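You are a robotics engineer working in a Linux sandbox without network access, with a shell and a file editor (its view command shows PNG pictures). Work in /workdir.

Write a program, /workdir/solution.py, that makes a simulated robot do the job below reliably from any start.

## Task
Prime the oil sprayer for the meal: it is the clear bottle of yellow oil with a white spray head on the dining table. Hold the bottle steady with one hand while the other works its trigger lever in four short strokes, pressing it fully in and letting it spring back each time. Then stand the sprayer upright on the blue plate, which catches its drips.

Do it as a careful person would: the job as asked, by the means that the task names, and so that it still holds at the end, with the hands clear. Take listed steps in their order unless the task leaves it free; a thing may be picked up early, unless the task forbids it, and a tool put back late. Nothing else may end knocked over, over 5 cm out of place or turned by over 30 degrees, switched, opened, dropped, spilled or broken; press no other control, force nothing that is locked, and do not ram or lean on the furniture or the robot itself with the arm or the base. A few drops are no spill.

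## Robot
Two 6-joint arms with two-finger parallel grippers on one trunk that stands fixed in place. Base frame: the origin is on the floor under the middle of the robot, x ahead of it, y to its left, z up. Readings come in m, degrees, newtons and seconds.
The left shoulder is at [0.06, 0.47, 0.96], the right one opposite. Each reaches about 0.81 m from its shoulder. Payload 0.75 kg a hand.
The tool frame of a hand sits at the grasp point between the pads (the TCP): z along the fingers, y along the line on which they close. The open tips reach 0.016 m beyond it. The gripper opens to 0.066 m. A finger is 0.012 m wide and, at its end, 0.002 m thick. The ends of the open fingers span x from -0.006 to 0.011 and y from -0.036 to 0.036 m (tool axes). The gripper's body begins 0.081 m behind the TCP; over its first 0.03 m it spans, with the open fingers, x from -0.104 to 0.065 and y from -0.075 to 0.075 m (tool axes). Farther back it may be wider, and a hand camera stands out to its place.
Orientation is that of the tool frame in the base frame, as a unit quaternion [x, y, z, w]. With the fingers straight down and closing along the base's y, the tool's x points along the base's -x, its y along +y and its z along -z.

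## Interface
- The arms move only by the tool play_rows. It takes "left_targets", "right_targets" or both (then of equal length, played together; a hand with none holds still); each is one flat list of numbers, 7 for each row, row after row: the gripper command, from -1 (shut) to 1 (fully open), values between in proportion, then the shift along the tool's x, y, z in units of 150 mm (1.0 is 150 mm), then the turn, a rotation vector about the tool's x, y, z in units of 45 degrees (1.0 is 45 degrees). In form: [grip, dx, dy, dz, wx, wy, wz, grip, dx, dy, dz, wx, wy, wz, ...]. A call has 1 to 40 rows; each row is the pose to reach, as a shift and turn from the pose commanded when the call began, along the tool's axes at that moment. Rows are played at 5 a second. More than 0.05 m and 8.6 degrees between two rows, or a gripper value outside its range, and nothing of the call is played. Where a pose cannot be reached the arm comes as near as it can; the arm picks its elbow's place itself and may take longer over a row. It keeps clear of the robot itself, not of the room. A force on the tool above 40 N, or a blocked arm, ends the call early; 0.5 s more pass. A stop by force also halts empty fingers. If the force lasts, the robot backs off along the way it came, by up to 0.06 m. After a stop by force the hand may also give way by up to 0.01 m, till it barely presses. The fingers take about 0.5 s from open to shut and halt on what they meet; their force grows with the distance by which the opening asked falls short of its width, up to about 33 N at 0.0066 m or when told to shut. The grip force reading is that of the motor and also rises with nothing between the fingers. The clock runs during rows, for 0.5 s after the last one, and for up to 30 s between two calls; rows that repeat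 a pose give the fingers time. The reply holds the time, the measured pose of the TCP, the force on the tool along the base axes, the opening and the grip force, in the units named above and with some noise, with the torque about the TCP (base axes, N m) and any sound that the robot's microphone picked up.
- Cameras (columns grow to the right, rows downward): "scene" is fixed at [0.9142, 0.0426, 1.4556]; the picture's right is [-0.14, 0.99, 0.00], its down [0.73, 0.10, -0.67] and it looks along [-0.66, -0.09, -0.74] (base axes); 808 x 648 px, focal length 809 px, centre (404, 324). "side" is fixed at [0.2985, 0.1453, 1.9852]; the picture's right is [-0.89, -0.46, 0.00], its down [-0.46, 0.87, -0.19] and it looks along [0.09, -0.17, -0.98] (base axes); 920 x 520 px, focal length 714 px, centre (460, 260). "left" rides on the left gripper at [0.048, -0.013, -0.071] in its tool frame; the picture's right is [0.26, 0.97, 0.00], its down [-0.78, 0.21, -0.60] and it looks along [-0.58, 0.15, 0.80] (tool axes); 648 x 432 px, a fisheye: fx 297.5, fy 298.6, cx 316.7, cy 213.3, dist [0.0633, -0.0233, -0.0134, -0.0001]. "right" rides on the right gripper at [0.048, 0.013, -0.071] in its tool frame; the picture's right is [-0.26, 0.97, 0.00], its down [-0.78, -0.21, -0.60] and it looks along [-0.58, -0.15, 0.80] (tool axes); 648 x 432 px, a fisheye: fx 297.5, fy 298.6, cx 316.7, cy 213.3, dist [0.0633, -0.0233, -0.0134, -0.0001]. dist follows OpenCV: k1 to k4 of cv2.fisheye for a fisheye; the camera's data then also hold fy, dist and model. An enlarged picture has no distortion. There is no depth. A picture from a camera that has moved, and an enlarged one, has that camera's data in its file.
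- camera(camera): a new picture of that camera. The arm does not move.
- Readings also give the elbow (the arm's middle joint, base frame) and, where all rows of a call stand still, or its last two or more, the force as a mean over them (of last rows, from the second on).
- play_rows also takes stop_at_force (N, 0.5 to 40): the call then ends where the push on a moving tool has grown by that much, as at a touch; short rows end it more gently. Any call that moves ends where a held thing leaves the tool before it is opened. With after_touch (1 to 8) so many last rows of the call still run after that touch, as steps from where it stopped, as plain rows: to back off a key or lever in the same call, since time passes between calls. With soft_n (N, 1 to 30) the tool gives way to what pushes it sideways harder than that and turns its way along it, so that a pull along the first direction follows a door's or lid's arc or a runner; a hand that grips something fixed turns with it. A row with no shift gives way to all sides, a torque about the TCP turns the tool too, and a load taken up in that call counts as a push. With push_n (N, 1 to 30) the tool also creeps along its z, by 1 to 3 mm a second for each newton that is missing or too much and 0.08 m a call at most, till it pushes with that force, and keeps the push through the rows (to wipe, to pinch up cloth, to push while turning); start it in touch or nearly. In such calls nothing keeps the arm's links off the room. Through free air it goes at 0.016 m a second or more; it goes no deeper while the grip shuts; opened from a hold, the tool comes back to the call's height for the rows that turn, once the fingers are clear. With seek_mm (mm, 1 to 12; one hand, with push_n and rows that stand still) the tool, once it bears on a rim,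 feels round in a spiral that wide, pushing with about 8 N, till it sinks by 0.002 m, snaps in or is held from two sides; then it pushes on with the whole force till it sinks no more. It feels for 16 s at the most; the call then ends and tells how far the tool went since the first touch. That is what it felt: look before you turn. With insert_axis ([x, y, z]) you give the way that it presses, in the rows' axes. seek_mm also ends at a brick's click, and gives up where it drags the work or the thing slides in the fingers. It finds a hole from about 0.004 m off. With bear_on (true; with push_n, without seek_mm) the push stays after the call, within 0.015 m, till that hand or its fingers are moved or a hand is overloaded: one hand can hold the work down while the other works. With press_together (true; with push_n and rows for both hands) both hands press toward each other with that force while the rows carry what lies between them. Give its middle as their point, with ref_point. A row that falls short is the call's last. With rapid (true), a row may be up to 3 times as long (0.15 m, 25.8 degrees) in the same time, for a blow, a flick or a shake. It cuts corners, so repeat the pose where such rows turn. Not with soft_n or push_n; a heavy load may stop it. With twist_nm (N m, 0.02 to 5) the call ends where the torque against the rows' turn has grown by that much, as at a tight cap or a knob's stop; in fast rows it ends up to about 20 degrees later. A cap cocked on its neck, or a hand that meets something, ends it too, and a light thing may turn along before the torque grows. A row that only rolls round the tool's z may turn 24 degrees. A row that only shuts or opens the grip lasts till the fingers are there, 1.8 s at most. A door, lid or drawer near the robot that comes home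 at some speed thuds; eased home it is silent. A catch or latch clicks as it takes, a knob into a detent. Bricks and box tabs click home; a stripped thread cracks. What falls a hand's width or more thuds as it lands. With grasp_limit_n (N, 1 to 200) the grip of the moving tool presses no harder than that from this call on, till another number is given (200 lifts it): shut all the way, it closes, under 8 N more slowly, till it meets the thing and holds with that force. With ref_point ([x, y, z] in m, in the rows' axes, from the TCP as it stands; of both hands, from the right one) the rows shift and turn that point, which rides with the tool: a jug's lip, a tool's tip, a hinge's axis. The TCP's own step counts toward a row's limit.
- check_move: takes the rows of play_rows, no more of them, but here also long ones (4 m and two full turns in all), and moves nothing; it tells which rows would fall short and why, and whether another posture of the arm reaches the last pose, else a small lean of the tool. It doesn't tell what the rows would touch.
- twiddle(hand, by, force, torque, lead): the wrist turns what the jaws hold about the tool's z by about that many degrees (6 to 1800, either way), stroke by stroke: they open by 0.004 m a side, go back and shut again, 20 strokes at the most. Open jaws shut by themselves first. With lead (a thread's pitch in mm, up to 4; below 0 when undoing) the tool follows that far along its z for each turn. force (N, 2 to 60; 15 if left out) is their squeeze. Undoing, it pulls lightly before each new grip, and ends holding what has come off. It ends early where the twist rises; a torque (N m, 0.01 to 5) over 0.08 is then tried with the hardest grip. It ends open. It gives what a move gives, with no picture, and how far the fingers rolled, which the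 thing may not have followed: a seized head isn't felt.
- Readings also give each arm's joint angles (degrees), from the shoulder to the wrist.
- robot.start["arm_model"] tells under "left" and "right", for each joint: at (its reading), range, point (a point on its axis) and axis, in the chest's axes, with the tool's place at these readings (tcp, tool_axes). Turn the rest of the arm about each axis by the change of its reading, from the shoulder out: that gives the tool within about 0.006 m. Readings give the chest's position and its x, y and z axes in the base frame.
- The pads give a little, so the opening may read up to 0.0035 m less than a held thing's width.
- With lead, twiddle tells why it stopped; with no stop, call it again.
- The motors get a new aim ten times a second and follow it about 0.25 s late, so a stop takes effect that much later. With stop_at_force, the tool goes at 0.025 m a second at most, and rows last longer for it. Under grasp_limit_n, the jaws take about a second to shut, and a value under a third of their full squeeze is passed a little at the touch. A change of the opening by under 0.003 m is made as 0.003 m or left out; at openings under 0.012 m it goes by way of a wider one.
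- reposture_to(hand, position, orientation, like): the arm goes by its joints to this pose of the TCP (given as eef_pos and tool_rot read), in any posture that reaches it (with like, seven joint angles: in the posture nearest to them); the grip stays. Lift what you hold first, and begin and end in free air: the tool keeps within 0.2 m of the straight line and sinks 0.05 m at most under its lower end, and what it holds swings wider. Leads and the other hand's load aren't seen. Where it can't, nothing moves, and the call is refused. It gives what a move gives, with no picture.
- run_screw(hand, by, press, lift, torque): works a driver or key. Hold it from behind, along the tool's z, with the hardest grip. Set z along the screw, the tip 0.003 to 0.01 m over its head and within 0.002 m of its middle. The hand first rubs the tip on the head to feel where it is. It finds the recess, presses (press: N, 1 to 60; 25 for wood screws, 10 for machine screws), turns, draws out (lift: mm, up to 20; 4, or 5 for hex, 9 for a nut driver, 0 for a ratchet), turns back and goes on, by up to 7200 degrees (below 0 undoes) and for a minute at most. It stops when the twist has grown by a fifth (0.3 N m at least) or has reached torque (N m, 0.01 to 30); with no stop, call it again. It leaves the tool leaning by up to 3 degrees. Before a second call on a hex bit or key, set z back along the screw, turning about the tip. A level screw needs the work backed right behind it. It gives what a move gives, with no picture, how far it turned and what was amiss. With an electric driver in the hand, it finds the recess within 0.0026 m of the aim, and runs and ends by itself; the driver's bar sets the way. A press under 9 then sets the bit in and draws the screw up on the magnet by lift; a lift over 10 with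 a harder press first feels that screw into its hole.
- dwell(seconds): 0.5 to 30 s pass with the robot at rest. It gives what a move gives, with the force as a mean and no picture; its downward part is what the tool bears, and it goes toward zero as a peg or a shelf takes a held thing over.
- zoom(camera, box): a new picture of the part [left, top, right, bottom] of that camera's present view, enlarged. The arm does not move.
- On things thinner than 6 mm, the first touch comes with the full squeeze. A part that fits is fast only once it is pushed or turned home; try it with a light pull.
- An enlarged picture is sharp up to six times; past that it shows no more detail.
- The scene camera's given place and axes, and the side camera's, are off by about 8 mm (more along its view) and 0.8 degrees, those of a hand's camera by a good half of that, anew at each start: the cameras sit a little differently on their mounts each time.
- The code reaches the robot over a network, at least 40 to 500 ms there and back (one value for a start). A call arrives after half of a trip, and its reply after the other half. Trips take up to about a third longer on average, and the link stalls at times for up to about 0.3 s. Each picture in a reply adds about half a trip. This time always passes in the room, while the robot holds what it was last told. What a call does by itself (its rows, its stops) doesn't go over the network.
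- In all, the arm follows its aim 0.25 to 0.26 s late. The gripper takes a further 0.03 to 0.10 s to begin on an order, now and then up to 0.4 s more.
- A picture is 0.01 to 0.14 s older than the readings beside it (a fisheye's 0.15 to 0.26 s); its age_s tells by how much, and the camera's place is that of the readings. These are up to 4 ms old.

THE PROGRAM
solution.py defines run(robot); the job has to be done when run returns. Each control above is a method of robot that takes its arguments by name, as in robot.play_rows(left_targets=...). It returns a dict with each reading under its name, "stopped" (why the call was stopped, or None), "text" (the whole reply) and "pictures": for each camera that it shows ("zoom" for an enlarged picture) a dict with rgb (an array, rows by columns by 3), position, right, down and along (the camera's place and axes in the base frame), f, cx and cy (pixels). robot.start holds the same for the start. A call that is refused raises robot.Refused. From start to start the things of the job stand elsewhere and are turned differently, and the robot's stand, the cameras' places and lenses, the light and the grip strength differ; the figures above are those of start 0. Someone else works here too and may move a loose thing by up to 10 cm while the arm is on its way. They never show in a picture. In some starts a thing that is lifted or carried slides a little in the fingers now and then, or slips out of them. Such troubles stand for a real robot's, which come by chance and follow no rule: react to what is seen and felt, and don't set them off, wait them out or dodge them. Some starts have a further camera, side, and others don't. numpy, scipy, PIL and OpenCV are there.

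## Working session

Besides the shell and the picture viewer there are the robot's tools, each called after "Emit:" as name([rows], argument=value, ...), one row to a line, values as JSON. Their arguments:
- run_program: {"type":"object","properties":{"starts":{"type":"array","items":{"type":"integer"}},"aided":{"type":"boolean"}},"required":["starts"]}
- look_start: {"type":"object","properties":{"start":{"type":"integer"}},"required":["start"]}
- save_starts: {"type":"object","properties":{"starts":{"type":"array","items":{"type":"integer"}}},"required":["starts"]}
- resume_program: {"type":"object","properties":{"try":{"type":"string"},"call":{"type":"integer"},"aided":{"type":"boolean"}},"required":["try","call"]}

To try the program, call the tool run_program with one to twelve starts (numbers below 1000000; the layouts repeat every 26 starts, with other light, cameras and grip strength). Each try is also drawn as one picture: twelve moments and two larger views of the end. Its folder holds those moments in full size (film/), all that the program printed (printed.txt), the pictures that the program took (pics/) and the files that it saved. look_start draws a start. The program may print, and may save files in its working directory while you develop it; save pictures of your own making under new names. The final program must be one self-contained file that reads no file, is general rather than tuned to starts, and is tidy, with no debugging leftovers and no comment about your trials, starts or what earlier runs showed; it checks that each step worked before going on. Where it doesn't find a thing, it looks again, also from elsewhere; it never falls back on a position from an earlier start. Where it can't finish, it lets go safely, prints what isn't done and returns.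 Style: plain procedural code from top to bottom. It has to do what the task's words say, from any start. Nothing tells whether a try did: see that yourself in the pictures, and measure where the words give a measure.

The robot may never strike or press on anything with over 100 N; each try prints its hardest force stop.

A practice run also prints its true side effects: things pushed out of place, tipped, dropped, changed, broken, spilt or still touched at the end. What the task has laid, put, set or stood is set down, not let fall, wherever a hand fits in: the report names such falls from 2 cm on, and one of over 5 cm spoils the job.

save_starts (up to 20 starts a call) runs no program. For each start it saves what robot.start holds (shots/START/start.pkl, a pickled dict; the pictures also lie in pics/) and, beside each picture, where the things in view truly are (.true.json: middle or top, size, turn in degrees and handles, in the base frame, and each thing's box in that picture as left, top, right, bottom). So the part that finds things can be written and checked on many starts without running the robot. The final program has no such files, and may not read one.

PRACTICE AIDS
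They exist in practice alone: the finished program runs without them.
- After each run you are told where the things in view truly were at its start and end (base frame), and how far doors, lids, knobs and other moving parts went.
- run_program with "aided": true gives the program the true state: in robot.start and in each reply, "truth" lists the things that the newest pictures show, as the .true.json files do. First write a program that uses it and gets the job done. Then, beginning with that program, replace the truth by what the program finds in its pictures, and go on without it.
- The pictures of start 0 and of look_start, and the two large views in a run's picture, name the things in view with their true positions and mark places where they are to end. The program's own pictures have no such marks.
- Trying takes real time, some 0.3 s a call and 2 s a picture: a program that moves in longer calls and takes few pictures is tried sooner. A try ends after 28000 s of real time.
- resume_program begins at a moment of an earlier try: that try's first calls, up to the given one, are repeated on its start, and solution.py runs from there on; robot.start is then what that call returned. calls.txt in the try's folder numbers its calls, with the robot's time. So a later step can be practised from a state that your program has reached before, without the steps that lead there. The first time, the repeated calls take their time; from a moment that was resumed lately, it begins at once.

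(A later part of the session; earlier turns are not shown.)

```bash
cd /workdir; cat src/40_job.py
```

```text
# ---------------------------------------------------------------- surveying the table

def look(job, camera):
    view = make_view(call(job, "camera", camera=camera)["pictures"][camera], job.gains[camera])
    if camera not in SIDE:
        return view
    return mounted(view, job.mounts[camera], *pose_of(job, camera), job.readings[camera + "_opening"])


def park(job, hand, lookout):
    joints = lookout * MIRROR[hand]
    if np.linalg.norm(pose_error(job, hand, forward(hand, joints))) > 0.05:
        travel(job, hand, joints)


def slide_to_level(view, foot, level):
    """Where a bottle's foot is, given its height: one picture tells little of its distance."""
    ray = foot - view["eye"]
    return foot + ray * (level - foot[2]) / ray[2]


def survey(job):
    """Find the sprayer, its nozzle, the plate and the obstacles, looking from more places if need be.

    A hand's camera is centimetres off from afar, so all views are shifted to agree on the sprayer's place,
    with the scene camera if it sees it. Returns None if the sprayer or the plate is not in sight.
    """
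    free = [hand for hand in ("right", "left") if hand != job.holder]
    level = held_foot(job)[2] if job.holder else TABLE
    sightings = []
    for lookout in LOOKOUTS:
        for hand in free:
            park(job, hand, lookout)
        for camera in ("scene", *free):
            view = look(job, camera)
            fit = search_sprayer(view, level, 2 + 5 * (camera in SIDE) + 3 * bool(job.holder))
            if fit and not (job.holder and np.linalg.norm(fit["foot"] - held_foot(job)) > 0.12):
                sightings.append(SimpleNamespace(view=view, fit=fit, fixed=camera == "scene",
                                                 foot=slide_to_level(view, fit["foot"], level)))
        if not sightings:
            continue
        clearest = max(sightings, key=lambda seen: merit(seen.fit))
        agreeing = [seen for seen in sightings if np.linalg.norm(seen.foot - clearest.foot) < 0.11]
        agreeing.sort(key=lambda seen: (seen.fixed, merit(seen.fit)), reverse=True)
        views = [dict(seen.view, eye=seen.view["eye"] + agreeing[0].foot - seen.foot) for seen in agreeing]
        plate = next((middle for middle, score in map(search_plate, views) if score > 0.45), None)
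        scores = sum(nozzle_scores(seen.view, seen.fit) for seen in agreeing)
        nozzle = NOZZLE_ANGLES[scores.argmax()]
        lead = scores.max() - scores[np.abs(wrap(NOZZLE_ANGLES - nozzle)) > 30].max()
        sure = agreeing[0].fixed and (lead > 2 or job.strokes == STROKES)
        if plate is not None and (sure or job.holder or lookout is LOOKOUTS[-1]):
            foot = on_table(agreeing[0].foot)
            return SimpleNamespace(foot=foot, nozzle=nozzle, plate=plate, fixed=agreeing[0].fixed,
                                   home=job.scene.home if job.scene else foot, room=search_room(views, foot, plate),
                                   obstacles=np.concatenate([search_obstacles(view, foot, plate) for view in views]))
    return None


# ---------------------------------------------------------------- holding the bottle

def on_table(point):
    return np.append(point[:2], TABLE)


def direction_of(job, hand):
    return azimuth(pose_of(job, hand)[1][:, 2])


def held_sprayer(job):
    """The pose of the held bottle by the holding arm's readings."""
    tcp, tool = pose_of(job, job.holder)
    return {"foot": tcp + tool @ job.held["foot"], "axes": tool @ job.held["axes"], "pressed": 0.0}


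def held_foot(job):
    """Where the held bottle's foot is in the survey's frame."""
    return held_sprayer(job)["foot"] - job.shift


def held_skew(job):
    """The angle from the holding hand's direction to the nozzle."""
    return wrap(azimuth(held_sprayer(job)["axes"][:, 0]) - direction_of(job, job.holder))


def remember_hold(job, sprayer):
    tcp, tool = pose_of(job, job.holder)
    job.held = {"foot": (sprayer["foot"] - tcp) @ tool, "axes": tool.T @ sprayer["axes"]}


def measure_hold(job, turned=False):
    """See how the bottle sits in the hand, its nozzle too if it may have turned; returns the view."""
    view = look(job, job.holder)
    sprayer = fit_sprayer(view, held_sprayer(job), (0.01, 0.01, 0.03), 14)
    needed = WEAK_MERIT
    if merit(sprayer) < needed:
        sprayer, needed = fit_sprayer(view, held_sprayer(job), (0.015, 0.015, 0.03), 35), FAIR_MERIT
    if merit(sprayer) < needed or job.readings[job.holder + "_opening"] < HEAD_RADIUS:
        raise Trouble("the bottle is not seen between the fingers")
    scores = nozzle_scores(view, sprayer) if turned else np.zeros(1)
    if scores.max() > CLEAR_NOZZLE:
        sprayer["axes"] = sprayer["axes"] @ turn("z", NOZZLE_ANGLES[scores.argmax()] - azimuth(sprayer["axes"][:, 0]))
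        sprayer = refine_sprayer(view, sprayer, ["oil", "head", "nozzle", "trigger"], (0.003, 1, 5, 0.01), [4, 3, 2])
    remember_hold(job, sprayer)
    return view


def grip_is_firm(job):
    """Whether the bottle still sits where the fingers closed on it."""
    axis = job.held["axes"][:, 2]
    return (np.linalg.norm(job.held["foot"] + GRASP_HEIGHT * axis) < 0.012
            and axis @ aim(0, GRASP_PITCH)[2] > np.cos(np.radians(12))
            and abs(job.readings[job.holder + "_opening"] - HELD_OPENING) < 0.005)


def has_moved(job):
    """Whether the scene camera now sees the sprayer somewhere else than it did in the survey."""
    view = look(job, "scene")
    fit = job.scene.fixed and search_sprayer(view, TABLE, 2)
    return bool(fit) and np.linalg.norm(slide_to_level(view, fit["foot"], TABLE) - job.scene.foot) > 0.025


def grasp(job, hand, direction):
    """Close a hand round the glass, steering by its own camera. The open fingers clear it by 3 mm."""
    sprayer = upright(job.scene.foot, job.scene.nozzle)
    descend(job, hand, backed_off(hold_pose(sprayer["foot"], direction), 0.02))
    if has_moved(job):
        raise Trouble("the sprayer has been moved")
    standoff = LOOK_DISTANCE
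    for _ in range(10):
        sprayer = fit_sprayer(look(job, hand), sprayer, 0.008 + 2.6 * standoff ** 2, 4 + 20 * standoff)
        if merit(sprayer) < (FAIR_MERIT if standoff == LOOK_DISTANCE else WEAK_MERIT):
            raise Trouble("the sprayer is not where it was")
        if standoff == LOOK_DISTANCE:
            sprayer["foot"][2] = max(sprayer["foot"][2], TABLE - 0.01)
        lean = spin(np.cross(UP, sprayer["axes"][:, 2]))
        place, attitude = hold_pose(np.zeros(3), direction, standoff)
        offset = pose_error(job, hand, (sprayer["foot"] + lean @ place, attitude))[0] @ attitude
        if standoff > 0.05 or (np.abs(offset) < [0.005, 0.0015 if standoff else 0.004, 0.005]).all():
            if not standoff:
                break
            standoff = next(nearer for nearer in (0.08, 0.033, 0.0) if nearer < standoff)
        place, attitude = hold_pose(np.zeros(3), direction, standoff)
        goal = sprayer["foot"] + lean @ place, lean @ attitude
        drive(job, hand, goal, 0.04 + standoff / 2)
        move(job, hand, goal, 0.04, 0.004)
    else:
        raise Trouble("the fingers do not get round the bottle")
    set_grip(job, hand, -1)
    job.holder = hand
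    job.shift = sprayer["foot"] - job.scene.foot
    job.plumb = sprayer["axes"][:, 2], direction
    remember_hold(job, sprayer)
    measure_hold(job, turned=True)
    if not grip_is_firm(job):
        raise Trouble("the bottle sits badly between the fingers")


def carry_pose(job, foot, direction):
    """The tool pose that has the held bottle upright, with its foot at a place of the survey's frame.

    What stood upright at the grasp leans a little by the arm's readings; part of that error turns with the hand.
    """
    attitude, (plumb, grasped) = aim(direction, GRASP_PITCH), job.plumb
    plumb = unit(plumb + turn("z", direction - grasped) @ plumb)
    attitude = spin(np.cross(attitude @ job.held["axes"][:, 2], plumb)) @ attitude
    return foot + job.shift - attitude @ job.held["foot"], attitude


def can_stand(job, shift=0):
    """Whether there is level ground under the held bottle, or so far beside it, and not the rim of the plate."""
    return not 0.035 < np.linalg.norm(on_table(held_foot(job) + shift) - job.scene.plate) < PLATE_RADIUS + 0.04


def draw_in(job):
    """Slide a bottle that stands too far out to be lifted a little way toward the shoulder."""
    hand = job.holder
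    for _ in range(4):
        inward = -0.015 * heading(joints_of(job, hand)[0])
        if not (overburdened(job, hand) and can_stand(job, inward) and grip_is_firm(job)):
            return
        tcp, tool = pose_of(job, hand)
        drive(job, hand, (tcp + inward + 0.002 * UP, tool), 0.03)
        measure_hold(job)


def carry(job, foot, direction):
    """Lift the bottle and take it over a spot in short legs, checking the hold after each."""
    hand = job.holder
    start, facing = on_table(held_foot(job)), direction_of(job, hand)
    legs = int(np.ceil(max(np.linalg.norm(foot - start) / LEG, abs(direction - facing) / 30, 1)))
    for part in np.linspace(0, 1, legs + 1):
        for _ in range(3):
            waypoint = start + part * (foot - start) + HOVER * UP
            move(job, hand, carry_pose(job, waypoint, facing + part * (direction - facing)), 0.06, 0.005)
            measure_hold(job)
            if not grip_is_firm(job) and can_stand(job):
                raise Trouble("the bottle has slid in the fingers")
            if held_foot(job)[2] > TABLE + HOVER - 0.01:
                break
        else:
            raise Trouble("the bottle does not stay up")


def bring(job, choose, tolerance):
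    """Carry the bottle to the place that choose names, until a look shows it there and the plate where it was."""
    for _ in range(4):
        cost, foot, direction = choose()
        if not np.isfinite(cost):
            raise Trouble("the holding hand does not reach the place where the bottle has to go")
        carry(job, foot, direction)
        seen = survey(job)
        if not seen:
            return
        plate = seen.plate if seen.fixed else job.scene.plate
        reached = plate + seen.foot - seen.plate
        error = np.linalg.norm(reached - foot) + np.linalg.norm(plate - job.scene.plate)
        job.shift = job.shift + on_table(held_foot(job)) - reached
        job.scene.plate = plate
        if error < tolerance:
            return


def bring_over_plate(job):
    bring(job, lambda: choose_placing(job.scene, job.holder, direction_of(job, job.holder)), 0.015)


def straighten(job):
    """Turn the hand so that a bottle that has tipped between the pads hangs upright again."""
    hand = job.holder
    for _ in range(3):
        measure_hold(job)
        foot = held_foot(job)
        goal = carry_pose(job, np.append(foot[:2], max(foot[2], TABLE + 0.02)), direction_of(job, hand))
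        if np.linalg.norm(pose_error(job, hand, goal)[1]) < np.radians(4):
            return
        move(job, hand, goal, 0.04, 0.005)


def set_down(job):
    """Lower the bottle in short steps until something bears it, take the pressure off again and open the hand."""
    hand = job.holder
    goal, tool = pose_of(job, hand)
    for _ in range(18):
        before, goal = pose_of(job, hand)[0][2], goal - 0.01 * UP
        drive(job, hand, (goal, tool), 0.02)
        height = pose_of(job, hand)[0][2]
        if (before - height < 0.003 and height - goal[2] > 0.017) or job.readings[hand + "_opening"] < HEAD_RADIUS:
            break
    else:
        raise Trouble("the bottle finds nothing to stand on")
    job.holder = None
    travel(job, hand, joints_of(job, hand))
    set_grip(job, hand, 1)


def withdraw(job, hand):
    """Draw an empty hand back along its fingers, raise it clear of the table and open it.

    A hand that has worked the trigger first steps aside from it.
    """
    tcp, tool = pose_of(job, hand)
    if job.holder:
        tcp = tcp + 0.015 * held_sprayer(job)["axes"][:, 0]
        drive(job, hand, (tcp, tool), 0.05)
    back = tcp - 0.09 * heading(direction_of(job, hand)), tool
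    drive(job, hand, back, 0.05)
    travel(job, hand, raised(hand, back))
    job.low[hand] = False
    if job.grip[hand] < 1:
        set_grip(job, hand, 1)


def let_go(job):
    """Stand the bottle on level ground, if it is held, and take both hands away from the table."""
    holder = job.holder
    for hand in SIDE:
        if job.low[hand] and hand != holder:
            withdraw(job, hand)
    if not holder:
        return
    if not can_stand(job):
        with suppress(Trouble):
            bring_over_plate(job)
    if job.readings[holder + "_opening"] > HEAD_RADIUS:
        with suppress(Trouble):
            straighten(job)
        set_down(job)
    else:
        job.holder = None
        set_grip(job, holder, 1)
    withdraw(job, holder)


# ---------------------------------------------------------------- working the trigger

def trigger_angle(job):
    """How far the trigger is pressed, in degrees, as the holding hand's camera sees it."""
    view = measure_hold(job)
    sprayer = refine_sprayer(view, held_sprayer(job), ["oil", "neck"], (0.003, 2, 1, 0.01), [6, 4, 3, 2])
    scores = {}
    for twist, angle in grid(span(6, 2), np.arange(-3, 24.0)):
        trial = dict(sprayer, axes=sprayer["axes"] @ turn("z", twist), pressed=angle)
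        scores[twist, angle] = -0.02 * twist ** 2
        for name in ("nozzle", "trigger"):
            points, outward = placed_outline(view, trial, name)
            edges = edge_profiles(view, points, outward, 2, "lab")[2]
            scores[twist, angle] += (edges @ [0.1, 0.25, 0.3, 0.25, 0.1] - 0.3) @ in_sight(view, points)
    twist, angle = max(scores, key=scores.get)
    sprayer = dict(sprayer, axes=sprayer["axes"] @ turn("z", twist), pressed=angle)
    sprayer = refine_sprayer(view, sprayer, list(CUES), (0.001, 0.5, 2, 2), [2, 2, 2])
    remember_hold(job, sprayer)
    return sprayer["pressed"]


def sight_trigger(job, hand, skew):
    """Bring the free hand to where its camera shows the held sprayer well; returns the sprayer as seen from there.

    If the trigger turns out to be too far for that arm, the holding hand brings it nearer.
    """
    sprayer = upright(held_foot(job), azimuth(held_sprayer(job)["axes"][:, 0]))
    descend(job, hand, backed_off(viewing_pose(hand, sprayer, skew, 0), -0.01))
    for near in range(6):
        view = look(job, hand)
        seen = fit_sprayer(view, sprayer, 0.03, 9, "neck") if near else fit_sprayer(view, sprayer, 0.06, 7)
        if merit(seen) < WEAK_MERIT:
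            break
        seen = refine_sprayer(view, seen, list(CUES), (0.004, 3, 1, 0.01), [4, 3, 2, 2])
        surprise = trigger_tip(seen) - trigger_tip(sprayer)
        sprayer["foot"] += surprise
        excess = stretch_of(hand, press_pose(sprayer, skew)) - LONGEST_STRETCH
        if excess > 0.003:
            nearer = -(excess + 0.005) * heading(inverse(hand, *press_pose(sprayer, skew))[0])
            carry(job, on_table(held_foot(job)) + nearer, direction_of(job, job.holder))
            sprayer["foot"] += nearer
        elif near and np.linalg.norm(surprise) < 0.012:
            return seen
        move(job, hand, viewing_pose(hand, sprayer, skew), 0.08, 0.004)
    raise Trouble("the free hand does not find the trigger")


def approach_trigger(job, hand, skew):
    """Close the free hand and line it up with the trigger; returns the pose to press from.

    The bottle hangs upright, so a lean that it seems to have is an error in the hand's readings,
    and the way to the trigger is turned back by as much.
    """
    sprayer = sight_trigger(job, hand, skew)
    way = trigger_tip(sprayer) - pose_of(job, hand)[0]
    sprayer["foot"] += spin(np.cross(sprayer["axes"][:, 2], UP)) @ way - way
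    set_grip(job, hand, -1)
    move(job, hand, press_pose(sprayer, skew, 0.055), 0.08, 0.004)
    return press_pose(sprayer, skew)


def stroke(job, hand, side):
    """Press the trigger ever harder until it is seen at its stop or goes no farther, and let it spring back.

    The pressing hand swings about its wrist while both arms brace against the force.
    """
    holder, (tcp, tool) = job.holder, pose_of(job, hand)
    outward, axis = side * pose_of(job, holder)[1][:, 1], held_sprayer(job)["axes"][:, 2]
    joints = {name: joints_of(job, name) for name in SIDE}
    brace = {hand: push_lead(hand, joints[hand], -outward),
             holder: push_lead(holder, joints[holder], outward, trigger_tip(job.held))}
    now = rest = {name: joints[name] + job.lead[name] for name in SIDE}
    angle, gentler = 0, job.push
    try:
        while True:
            swung = spin(side * (READY_GAP - 0.002 + 0.0006 * job.push) / HAND * axis) @ tool
            aims = {name: rest[name] + job.push * brace[name] for name in SIDE}
            aims[hand] += inverse(hand, tcp + HAND * (swung - tool)[:, 2], swung) - joints[hand]
            stopped = play(job, {name: np.linspace(now[name], aims[name], 5) for name in SIDE})
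            now = {name: joints_of(job, name) + job.lead[name] for name in SIDE} if stopped else aims
            before, angle = angle, trigger_angle(job)
            last_try = stopped or job.push >= HARDEST_PUSH or not grip_is_firm(job)
            at_stop = max(angle, before) > TRIGGER_IN and (angle - before < 0.6 or last_try)
            if at_stop:
                job.fully_in, job.push = min(max(angle, before) - 0.6, job.fully_in), gentler
            if at_stop or angle > job.fully_in:
                job.strokes += 1
                return
            if last_try or (angle < TRIGGER_OUT / 2 and job.push > 12):
                raise Trouble("the trigger does not go fully in")
            gentler = job.push
            job.push = min(job.push + np.clip(0.03 * job.push * (20 - angle), 2, 4.5), HARDEST_PUSH)
    finally:
        play(job, {name: np.linspace(now[name], rest[name], 5) for name in SIDE})


def prime(job):
    """Work the trigger until the sprayer has had all its strokes."""
    hand, skew = OTHER[job.holder], held_skew(job)
    place, attitude = approach_trigger(job, hand, skew)
    place -= trigger_tip(held_sprayer(job))
    job.fully_in, job.push = TRIGGER_STOP, LIGHTEST_PUSH
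    while True:
        if trigger_angle(job) > TRIGGER_OUT:
            raise Trouble("the trigger has not sprung back")
        if job.strokes == STROKES:
            break
        if not grip_is_firm(job):
            raise Trouble("the bottle has slid in the fingers")
        move(job, hand, (place + trigger_tip(held_sprayer(job)), attitude), 0.08, 0.003)
        travel(job, hand, joints_of(job, hand))
        stroke(job, hand, np.sign(skew))
    withdraw(job, hand)


# ---------------------------------------------------------------- the job

def begin(robot):
    job = SimpleNamespace(robot=robot, readings=robot.start, scene=None, holder=None,
                          strokes=0, tried=[], fruitless=0,
                          grip=dict.fromkeys(SIDE, 1), low=dict.fromkeys(SIDE, False),
                          lead=dict.fromkeys(SIDE, np.zeros(6)), trim=dict.fromkeys(SIDE, np.zeros(6)))
    pictures = robot.start["pictures"]
    job.gains = {camera: colour_gains(pictures[camera]["rgb"]) for camera in ("scene", *SIDE)}
    job.mounts = {hand: calibrate_mount(make_view(pictures[hand], job.gains[hand]), *pose_of(job, hand),
                                        robot.start[hand + "_opening"]) for hand in SIDE}
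    return job


def handle_sprayer(job):
    """Take the sprayer and finish the job with it, or else bring it where it stands handier for the next grasp."""
    plan = plan_grasp(job.scene, job.strokes == STROKES, job.tried)
    job.tried.append((plan.hand, plan.grasp, job.scene.foot))
    job.fruitless += 1
    grasp(job, plan.hand, plan.grasp)
    job.fruitless = 0
    draw_in(job)
    if not plan.final:
        bring(job, lambda: (0, plan.foot, plan.direction), 0.02)
        return
    if job.strokes < STROKES:
        skew = held_skew(job)
        if abs(abs(skew) - 90) > GREATEST_SKEW:
            raise Trouble("the trigger does not point to the side of the holding hand")
        bring(job, lambda: choose_station(job.scene, plan.hand, skew), 0.025)
        prime(job)
    bring_over_plate(job)


def run(robot):
    job = begin(robot)
    for attempt in range(ATTEMPTS + 1):
        placed = False
        try:
            let_go(job)
            scene = survey(job) or survey(job)
            placed = scene is not None and np.linalg.norm(scene.foot - scene.plate) < 0.04
            if placed and job.strokes == STROKES:
                print("The sprayer is primed and stands on the blue plate.")
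                return
            if not scene or attempt >= ATTEMPTS - 1 or job.fruitless == FRUITLESS_GRASPS:
                break
            job.scene = scene
            handle_sprayer(job)
        except (Trouble, robot.Refused) as trouble:
            print(f"Starting again: {trouble}")
    if job.strokes < STROKES:
        print(f"Not done: {STROKES - job.strokes} of the {STROKES} strokes are missing.")
    if not placed:
        print("Not done: the sprayer is not seen standing on the blue plate.")
```

```bash
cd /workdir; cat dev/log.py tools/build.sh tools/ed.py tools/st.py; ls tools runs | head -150
```

```text
# ======== dev logging
import pickle, time as _time, traceback
np.set_printoptions(suppress=True,linewidth=200)
LOG=open('log.txt','w'); DATA=[]; TRUTH={}; STACK=[]
_print=print
def log(*a): LOG.write('  '*len(STACK)+' '.join(map(str,a))+'\n'); LOG.flush()
def print(*a): log('PRINT',*a); _print(*a)
def tr():
    o=TRUTH.get('oil sprayer')
    if not o: return ''
    a=np.radians(o['yaw']); return f"[true ({o['centre'][0]+0.004*np.cos(a):.3f},{o['centre'][1]+0.004*np.sin(a):.3f},{o['foot_top_z'][0]:.3f}) nz {wrap(o['yaw']+180):.0f} tilt {o.get('tilt')} trig {TRUTH.get('oil sprayer trigger',{}).get('now')}]"
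_call=call; NCALL=[0]
def call(job,name,**k):
    r=_call(job,name,**k); NCALL[0]+=1
    TRUTH.update({t['name']:t for t in r.get('truth',[])})
    if r.get('stopped'): log('STOPPED',name,r['stopped'],'|',r.get('text','')[:300])
    if name=='camera':
        pic=dict(r['pictures'][k['camera']]); cv2.imwrite(f'd{len(DATA):03d}.png',pic.pop('rgb')[:,:,::-1],[cv2.IMWRITE_PNG_COMPRESSION,1]); log(f'pic {len(DATA)}',k['camera']) if 0 else None
        DATA.append(dict(n=NCALL[0],tag='/'.join(STACK),cam=k['camera'],pic=pic,readings={a:b for a,b in job.readings.items() if a not in('pictures','arm_model')},truth=dict(TRUTH),held=getattr(job,'held',None),holder=getattr(job,'holder',None),gains=job.gains,mounts=job.mounts))
    else:
        t=r.get('text','')
        for l in t.split('\n'):
            if 'out of reach' in l: log('REACH',l)
        if 'sound' in t.lower() or 'microphone' in t.lower(): log('SOUND',[l for l in t.split('\n') if 'sound' in l.lower() or 'microphone' in l.lower()])
    return r
def _wrap(name,after=None):
    f=globals()[name]
    def g(*a,**k):
        log(f'>{name} #{NCALL[0]}',*[np.round(x,3) if isinstance(x,(np.ndarray,float)) else x for x in a if isinstance(x,(str,int,float,np.ndarray,np.integer))]); STACK.append(name)
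        try: r=f(*a,**k)
        except Trouble as e: raise
        finally: STACK.pop()
        if after: log(f'<{name}',after(r,*a))
        return r
    globals()[name]=g
def _after(name,after):
    f=globals()[name]
    def g(*a,**k):
        r=f(*a,**k); log(name,after(r,*a,**k)); return r
    globals()[name]=g
def ps(p): return f'[{len(DATA)-1}] None' if p is None else f"[{len(DATA)-1}] foot {np.round(p['foot'],4)} lean {np.round(np.degrees(p['axes'][:2,2]),1)} nz {azimuth(p['axes'][:,0]):.1f} q {([round(float(v),2) for v in p.get('quality',{}).values()])}"
def hs(job,h): return f"{h[0]} {np.round(job.readings[h+'_eef_pos'],3)} F{np.round(job.readings[h+'_force']).astype(int)} o{job.readings[h+'_opening']}"
def inh(job): 
    a=job.held['axes']; return f"grip point in tool {np.round((job.held['foot']+GRASP_HEIGHT*a[:,2])*1e3,1)} axis {np.round(np.degrees(a[:,2]),1)} nozzle {np.degrees(np.arctan2(a[1,0],a[2,0])):.1f}"
_after('drive',lambda r,job,h,g,*a,**k:f"{hs(job,h)} err {np.round(-pose_error(job,h,g)[0]*1e3,1)} {np.round(-np.degrees(pose_error(job,h,g)[1]),1)} t{job.readings['t']} {tr()}")
_after('travel',lambda r,job,h,g,*a:f"{hs(job,h)} err {np.round(-pose_error(job,h,forward(h,g))[0]*1e3,1)} q{job.readings[h+'_joint angles']} t{job.readings['t']}")
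_after('set_grip',lambda r,job,h,g:f"{hs(job,h)} {tr()}")
_after('search_sprayer',lambda r,*a:ps(r))
_fit=fit_sprayer
def fit_sprayer(*a):
    r=_fit(*a); DATA[-1].setdefault('fits',[]).append(dict(start=a[1],args=a[2:],result=r))
    if 'survey' not in STACK and 'prime' not in STACK or 'approach_trigger' in STACK or merit(r)<2.1 and 'survey' not in STACK: log('fit',ps(r))
    return r
_after('search_plate',lambda r,*a:f"{np.round(r[0],3)} {r[1]:.2f} true {TRUTH.get('side plate',{}).get('centre')}")
_after('plan_grasp',lambda r,*a:str(r).replace('np.float64','').replace('np.int64',''))
_after('trigger_angle',lambda r,job:f"{r} {inh(job)} {tr()} [{len(DATA)-1}] push {job.push:.1f} F {[np.round(np.linalg.norm(job.readings[h+'_force'])) .item() for h in SIDE]} o{job.readings[job.holder+'_opening']} ")
_mh=measure_hold
def measure_hold(job,**k):
    r=_mh(job,**k)
    if 'prime' not in STACK: log('hold',inh(job),f"z{held_foot(job)[2]:.3f}",tr())
    return r
_dr=drive; JOINTS=[]
def drive(job,h,g,*a,**k):
    q0=joints_of(job,h); trim=job.trim[h].copy(); r=_dr(job,h,g,*a,**k)
    JOINTS.append(dict(hand=h,q0=q0,goal=inverse(h,*g),q=joints_of(job,h),trim=trim,holder=job.holder==h,tag='/'.join(STACK)))
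    return r

_wrap('survey',lambda s,job:'None' if not s else f"foot {np.round(s.foot,3)} nz {s.nozzle} plate {np.round(s.plate,3)} obst {len(s.obstacles)} {tr()}")
_wrap('grasp',lambda r,job,*a:f"{inh(job)} shift {np.round(job.shift,3)} {tr()}")
_wrap('approach_trigger',lambda r,*a:np.round(r[0],4))
for n in ('carry','prime','set_down','straighten','withdraw','stroke'): _wrap(n)
_run=run
def run(robot):
    TRUTH.update({t['name']:t for t in robot.start.get('truth',[])}); t0=_time.process_time()
    try: _run(robot)
    except Exception as e: log(traceback.format_exc()); _print('EXC',repr(e)[:200])
    log('END calls',NCALL[0],'cpu',round(_time.process_time()-t0,1),tr())
    pickle.dump(DATA,open('data.pkl','wb')); pickle.dump(JOINTS,open('joints.pkl','wb'))
_wrap('draw_in')
_ss=spare_shoulder
def spare_shoulder(job,h,g):
    r=_ss(job,h,g)
    if overburdened(job,h): log('burden',round(burden(h,pose_of(job,h)),3),'eased',np.round((r[0]-g[0])*1e3,1),'shoulder',joints_of(job,h)[1].round(1),'->',inverse(h,*r)[1].round(1))
    return r
_after('has_moved',lambda r,job:r)
_after('sight_trigger',lambda r,*a:ps(r))
#!/bin/bash
cd /workdir; cat src/*.py "$@" > solution.py; python3 -m py_compile solution.py && wc -l solution.py
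import re
def sub(f,a,b):
    f='/workdir/src/'+f; s=open(f).read(); assert s.count(a)==1,(f,a,s.count(a)); open(f,'w').write(s.replace(a,b))
def func(f,name,text):
    """replace a whole top-level function (text '' deletes it)"""
    f='/workdir/src/'+f; s=open(f).read(); m=re.search(r'^def '+name+r'\(.*?(?=^\S|\Z)(?<=\n)',s[:],re.S|re.M)
    i=s.index('\ndef '+name+'(')+1; j=re.search(r'\n\n\n(?=\S)|\Z',s[i:]).start()+i
    open(f,'w').write(s[:i]+text.strip('\n')+(s[j:] if j<len(s) else '\n') if text else s[:i]+s[j+3:])
# compact view of the strokes in a run's log
import sys,re
for r in sys.argv[1:]:
    print('==',r)
    for l in open(f'/workdir/runs/{r}/log.txt'):
        l=l.strip()
        if l.startswith('trigger_angle'):
            m=re.match(r'trigger_angle (\S+) grip point in tool \[(.*?)\] axis \[(.*?)\] nozzle (\S+) \[true \(.*?,.*?,(.*?)\) nz \S+ tilt (\S+) trig (\S+)\] (.*)',l)
            if m: print(f"  true {m[7]:5s} seen {float(m[1]):5.1f} tilt {m[6]} z {m[5]} grip {m[2]} ax {' '.join(m[3].split()[1:])} nz {m[4]} {m[8]}")
            else: print('  ',l[:150])
        elif l.startswith(('TROUBLE','STOPPED','PRINT','REACH')): print('  ',l[:150])
runs:
003_start15
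004_start0
005_start0
006_start0
007_start0
008_start0
008_start1
008_start10
008_start11
008_start2
008_start3
008_start4
008_start5
008_start6
008_start7
008_start8
008_start9
009_start10
009_start12
009_start13
009_start14
009_start15
009_start16
009_start17
009_start18
009_start19
009_start20
009_start21
009_start22
010_start0
011_start0
012_start0
013_start0
014_start0
015_start0
015_start2
015_start3
015_start4
016_start4
017_start0
017_start13
017_start18
017_start3
017_start6
017_start8
018_start0
018_start3
018_start8
019_start0
020_start0
020_start3
020_start8
021_start0
021_start10
021_start12
021_start24
021_start25
021_start4
021_start6
021_start8
022_start25
023_start25
024_start25
025_start0
025_start10
025_start12
025_start13
025_start24
025_start25
026_start10
026_start12
026_start13
026_start24
027_start1
027_start12
027_start13
027_start2
027_start24
027_start3
028_start1
028_start12
028_start16
028_start19
028_start20
028_start23
029_start23
030_start23
031_start11
031_start15
031_start2
031_start21
031_start22
031_start5
032_start11
032_start14
032_start15
032_start17
032_start7
032_start9
033_start17
034_start11
034_start15
034_start17
034_start7
035_start0
035_start1
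035_start10
035_start12
035_start13
035_start2
035_start3
035_start4
035_start5
035_start6
035_start8
035_start9

tools:
build.sh
common.py
ed.py
hv.py
lg.sh
mk_set.py
mont.py
pv.py
refit.py
show.py
st.py
t_collar.py
t_edge0.py
t_edge1.py
t_first.py
t_fit.py
t_force.py
t_lean.py
t_near.py
t_nozzle.py
t_plan.py
t_rod.py
t_rod2.py
t_room.py
t_search.py
t_slip.py
t_trig.py
tv.py
tz.py
```

```bash
cd /workdir; grep -n -E "^ *(>|<|PRINT|STOPPED|plan_grasp|search_plate|search_sprayer|has_moved|END)" runs/035_start13/log.txt | cut -c1-220 | tail -120
```

```text
371:<survey foot [0.548 0.252 0.75 ] nz -68 plate [0.558 0.212 0.75 ] obst 38 [true (0.483,0.243,0.789) nz -180 tilt 1 trig -0.0]
372:>carry #243 [0.508 0.248 0.75 ] -80
378:>survey #246
380:  search_sprayer [104] None
381:  search_sprayer [105] None
383:  search_sprayer [106] None
384:  search_sprayer [107] foot [0.5753 0.258  0.769 ] lean [-8.6 -8.7] nz -0.5 q [0.86, 0.64, 1.82]
385:  search_plate [0.474 0.348 0.75 ] 0.31 true [0.49, 0.236, 0.761]
387:  search_sprayer [108] None
388:  search_sprayer [109] foot [0.5659 0.2469 0.7605] lean [ -6.3 -12.5] nz -0.6 q [0.79, 0.6, 1.67]
389:  search_plate [0.474 0.348 0.75 ] 0.31 true [0.49, 0.236, 0.761]
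390:  search_plate [0.564 0.234 0.75 ] 0.45 true [0.49, 0.236, 0.761]
391:<survey None
392:>straighten #255
395:>set_down #256
404:>withdraw #264 left
407:>survey #266
410:  search_sprayer [111] foot [0.5116 0.223  0.772 ] lean [-0.7  1.4] nz 0.0 q [0.68, 0.6, 1.54]
411:  search_sprayer [112] None
412:  search_sprayer [113] foot [0.5062 0.2038 0.7575] lean [-5.   4.1] nz 0.2 q [0.42, 0.81, 1.23]
413:  search_plate [0.508 0.248 0.75 ] 0.66 true [0.49, 0.236, 0.761]
414:<survey foot [0.524 0.203 0.75 ] nz -176 plate [0.508 0.248 0.75 ] obst 44 [true (0.501,0.200,0.755) nz -178 tilt 0 trig -0.0]
415:plan_grasp namespace(hand='left', grasp=(-80), foot=array([0.508, 0.248, 0.75 ]), direction=(-85), final=True, cost=(0.0824126706108424))
416:>grasp #271 left -80
420:  search_sprayer [114] None
421:  has_moved False
432:<grasp grip point in tool [ 0.2 -0.4  1.3] axis [-55.6  -0.8 -14. ] nozzle -100.8 shift [-0.028 -0.     0.001] [true (0.502,0.200,0.755) nz -178 tilt 0 trig -0.0]
433:>draw_in #283
434:>carry #283 [0.508 0.248 0.75 ] -80
441:>survey #287
442:  search_sprayer [122] None
443:  search_sprayer [123] None
445:  search_sprayer [124] None
446:  search_sprayer [125] foot [0.5617 0.3023 0.7747] lean [ -8.3 -16.4] nz -1.1 q [0.9, 0.74, 1.8]
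447:  search_plate [0.568 0.326 0.75 ] 0.28 true [0.49, 0.236, 0.761]
449:  search_sprayer [126] None
450:  search_sprayer [127] foot [0.5598 0.298  0.7645] lean [ -5.3 -17.8] nz -0.8 q [0.94, 0.72, 1.83]
451:  search_plate [0.56  0.212 0.75 ] 0.52 true [0.49, 0.236, 0.761]
452:<survey foot [0.553 0.264 0.75 ] nz -68 plate [0.56  0.212 0.75 ] obst 41 [true (0.485,0.245,0.793) nz -178 tilt 1 trig -0.0]
453:>carry #295 [0.508 0.248 0.75 ] -80
462:>survey #300
464:  search_sprayer [131] None
465:  search_sprayer [132] None
467:  search_sprayer [133] None
468:  search_sprayer [134] foot [0.5616 0.236  0.783 ] lean [ -6.6 -11.3] nz -0.6 q [0.84, 0.63, 1.82]
469:  search_plate [0.474 0.352 0.75 ] 0.30 true [0.49, 0.236, 0.761]
471:  search_sprayer [135] None
472:  search_sprayer [136] foot [0.5547 0.2218 0.7782] lean [ -4.4 -14.8] nz -0.4 q [0.83, 0.65, 1.83]
473:  search_plate [0.554 0.21  0.75 ] 0.49 true [0.49, 0.236, 0.761]
474:<survey foot [0.552 0.207 0.75 ] nz -68 plate [0.554 0.21  0.75 ] obst 36 [true (0.492,0.190,0.791) nz -178 tilt 2 trig -0.0]
475:>straighten #309
478:>set_down #310
486:>withdraw #317 left
489:>survey #319
492:  search_sprayer [138] foot [0.5028 0.2206 0.7725] lean [-0.7  1.4] nz 0.0 q [0.68, 0.73, 1.63]
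493:  search_sprayer [139] None
494:  search_sprayer [140] foot [0.493  0.2021 0.752 ] lean [-1.9  3.3] nz 0.1 q [0.38, 0.72, 1.21]
495:  search_plate [0.508 0.248 0.75 ] 0.66 true [0.49, 0.235, 0.761]
496:<survey foot [0.515 0.2   0.75 ] nz -168 plate [0.508 0.248 0.75 ] obst 33 [true (0.492,0.198,0.755) nz -171 tilt 0 trig -0.0]
497:plan_grasp namespace(hand='left', grasp=(-65), foot=array([0.508, 0.248, 0.75 ]), direction=(-85), final=True, cost=(0.0824126706108424))
498:>grasp #324 left -65
503:  search_sprayer [141] None
504:  has_moved False
515:<grasp grip point in tool [-0.8  0.2 -0.2] axis [-55.3  -0.5 -15.1] nozzle -103.5 shift [-0.027 -0.003  0.001] [true (0.493,0.198,0.755) nz -171 tilt 0 trig -0.0]
516:>draw_in #336
517:>carry #336 [0.508 0.248 0.75 ] -65
524:>survey #340
525:  search_sprayer [149] None
526:  search_sprayer [150] None
528:  search_sprayer [151] None
529:  search_sprayer [152] foot [0.5632 0.3018 0.7734] lean [ -8.7 -16.4] nz -1.2 q [0.87, 0.68, 1.65]
530:  search_plate [0.562 0.284 0.75 ] 0.19 true [0.49, 0.235, 0.761]
532:  search_sprayer [153] None
533:  search_sprayer [154] foot [0.5614 0.3059 0.7582] lean [ -5.6 -18.1] nz -0.8 q [0.89, 0.69, 1.75]
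534:  search_plate [0.558 0.21  0.75 ] 0.51 true [0.49, 0.235, 0.761]
535:<survey foot [0.554 0.265 0.75 ] nz -64 plate [0.558 0.21  0.75 ] obst 35 [true (0.487,0.245,0.792) nz -171 tilt 0 trig -0.0]
536:>carry #348 [0.508 0.248 0.75 ] -65
545:>survey #353
547:  search_sprayer [158] None
548:  search_sprayer [159] None
550:  search_sprayer [160] None
551:  search_sprayer [161] foot [0.5651 0.235  0.7733] lean [-5.6 -6.1] nz -0.3 q [0.83, 0.73, 1.79]
552:  search_plate [0.474 0.346 0.75 ] 0.31 true [0.49, 0.235, 0.761]
554:  search_sprayer [162] None
555:  search_sprayer [163] foot [0.5596 0.2286 0.7698] lean [ -5.4 -14.9] nz -0.7 q [0.86, 0.5, 1.78]
556:  search_plate [0.474 0.346 0.75 ] 0.31 true [0.49, 0.235, 0.761]
557:  search_plate [0.558 0.222 0.75 ] 0.48 true [0.49, 0.235, 0.761]
558:<survey foot [0.557 0.217 0.75 ] nz -64 plate [0.558 0.222 0.75 ] obst 32 [true (0.492,0.191,0.792) nz -171 tilt 1 trig -0.0]
559:>straighten #362
562:>set_down #363
571:>withdraw #371 left
574:>survey #373
577:  search_sprayer [165] foot [0.5057 0.2194 0.7724] lean [-0.8  1.4] nz 0.0 q [0.67, 0.65, 1.63]
578:  search_sprayer [166] None
579:  search_sprayer [167] foot [0.4955 0.2007 0.7524] lean [-2.1  3.4] nz 0.1 q [0.4, 0.71, 1.21]
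580:  search_plate [0.506 0.246 0.75 ] 0.64 true [0.487, 0.232, 0.761]
581:<survey foot [0.518 0.199 0.75 ] nz -168 plate [0.506 0.246 0.75 ] obst 38 [true (0.495,0.197,0.755) nz -171 tilt 0 trig -0.0]
582:plan_grasp namespace(hand='left', grasp=(0), foot=array([0.506, 0.246, 0.75 ]), direction=(-85), final=True, cost=(0.078735350200057))
583:>grasp #378 left 0
589:  search_sprayer [168] foot [0.5068 0.2177 0.7702] lean [-0.5  0.9] nz -0.0 q [0.67, 0.55, 1.62]
590:  has_moved False
605:<grasp grip point in tool [ 0.1 -0.1 -0.5] axis [-55.4   0.1 -14.7] nozzle -167.5 shift [-0.024 -0.015  0.001] [true (0.495,0.198,0.755) nz -170 tilt 0 trig -0.0]
606:>draw_in #394
607:>carry #394 [0.506 0.246 0.75 ] 5
614:>survey #398
615:  search_sprayer [178] foot [0.5311 0.2144 0.7544] lean [-7.   9.3] nz 0.7 q [0.72, 0.44, 1.51]
616:  search_sprayer [179] None
617:  search_plate [0.506 0.246 0.75 ] 0.66 true [0.487, 0.232, 0.761]
618:<survey foot [0.51  0.247 0.75 ] nz -28 plate [0.506 0.246 0.75 ] obst 11 [true (0.484,0.244,0.796) nz -165 tilt 0 trig -0.0]
619:>straighten #400
622:>set_down #401
631:>withdraw #409 left
634:>survey #411
636:  search_sprayer [181] foot [0.4988 0.2642 0.7713] lean [-0.8  1.2] nz 0.1 q [0.63, 0.61, 1.66]
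637:  search_sprayer [182] None
638:  search_sprayer [183] None
639:  search_plate [0.506 0.244 0.75 ] 0.62 true [0.487, 0.232, 0.761]
640:<survey foot [0.51  0.246 0.75 ] nz -164 plate [0.506 0.244 0.75 ] obst 53 [true (0.489,0.241,0.755) nz -166 tilt 0 trig -0.0]
641:PRINT The sprayer is primed and stands on the blue plate.
642:END calls 415 cpu 176.8 [true (0.489,0.241,0.755) nz -166 tilt 0 trig -0.0]
```

```bash
cd /workdir; cat tools/pv.py tools/hv.py; python3 tools/pv.py 035_start13:122 035_start13:127 035_start13:134 035_start13:136
```

```text
# pv.py run:idx ... : raw pictures
import sys; sys.path.insert(0,'/workdir/tools')
from common import *
ims=[]
for a in sys.argv[1:]:
    r,i=a.split(':'); im=cv2.imread(f'/workdir/runs/{r}/d{int(i):03d}.png'); cv2.putText(im,a,(5,20),0,.6,(0,255,0),2); ims.append(im)
montage(ims,min(2 if len(ims)<5 else 3,len(ims)),'/tmp/a.png')
# hv.py run:idx ... : pictures with the last fit that the program made in them (-r: refit with the present source)
import sys; sys.path.insert(0,'/workdir/tools')
from common import *
S=load_src(); ims=[]; np.set_printoptions(suppress=True); args=[a for a in sys.argv[1:] if a[0]!='-']
for a in args:
    r,i=a.split(':'); e=run_data('/workdir/runs/'+r)[int(i)]; v=view_of(S,e); f,nz=true_foot(e['truth'])
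    F=max(e['fits'],key=lambda F:S.merit(F['result'])) if e.get('fits') else None
    p=S.upright(f,nz) if not F else S.fit_sprayer(v,F['start'],*F['args']) if '-r' in sys.argv else F['result']
    print(a,e['tag'],np.round(p['foot']-f,3),np.round(np.degrees(p['axes'][:2,2]),1),{k:round(float(x),2) for k,x in p.get('quality',{}).items()})
    if '-y' in sys.argv: v=dict(v,rgb=np.repeat(v['yellow'][...,None],3,2))
    im=draw(S,v,p,('oil','head')); 
    if e['cam']=='scene':
        c=np.clip(S.project(v,f+[0,0,.1]).astype(int),[162,108],v['size']-[162,108]); im=cv2.resize(im[c[1]-108:c[1]+108,c[0]-162:c[0]+162],None,fx=2,fy=2)
    cv2.putText(im,a,(5,425),0,.5,(0,255,0),1); ims.append(im)
montage(ims,min(2 if len(ims)<5 else 3,len(ims)),'/tmp/a.png')
```

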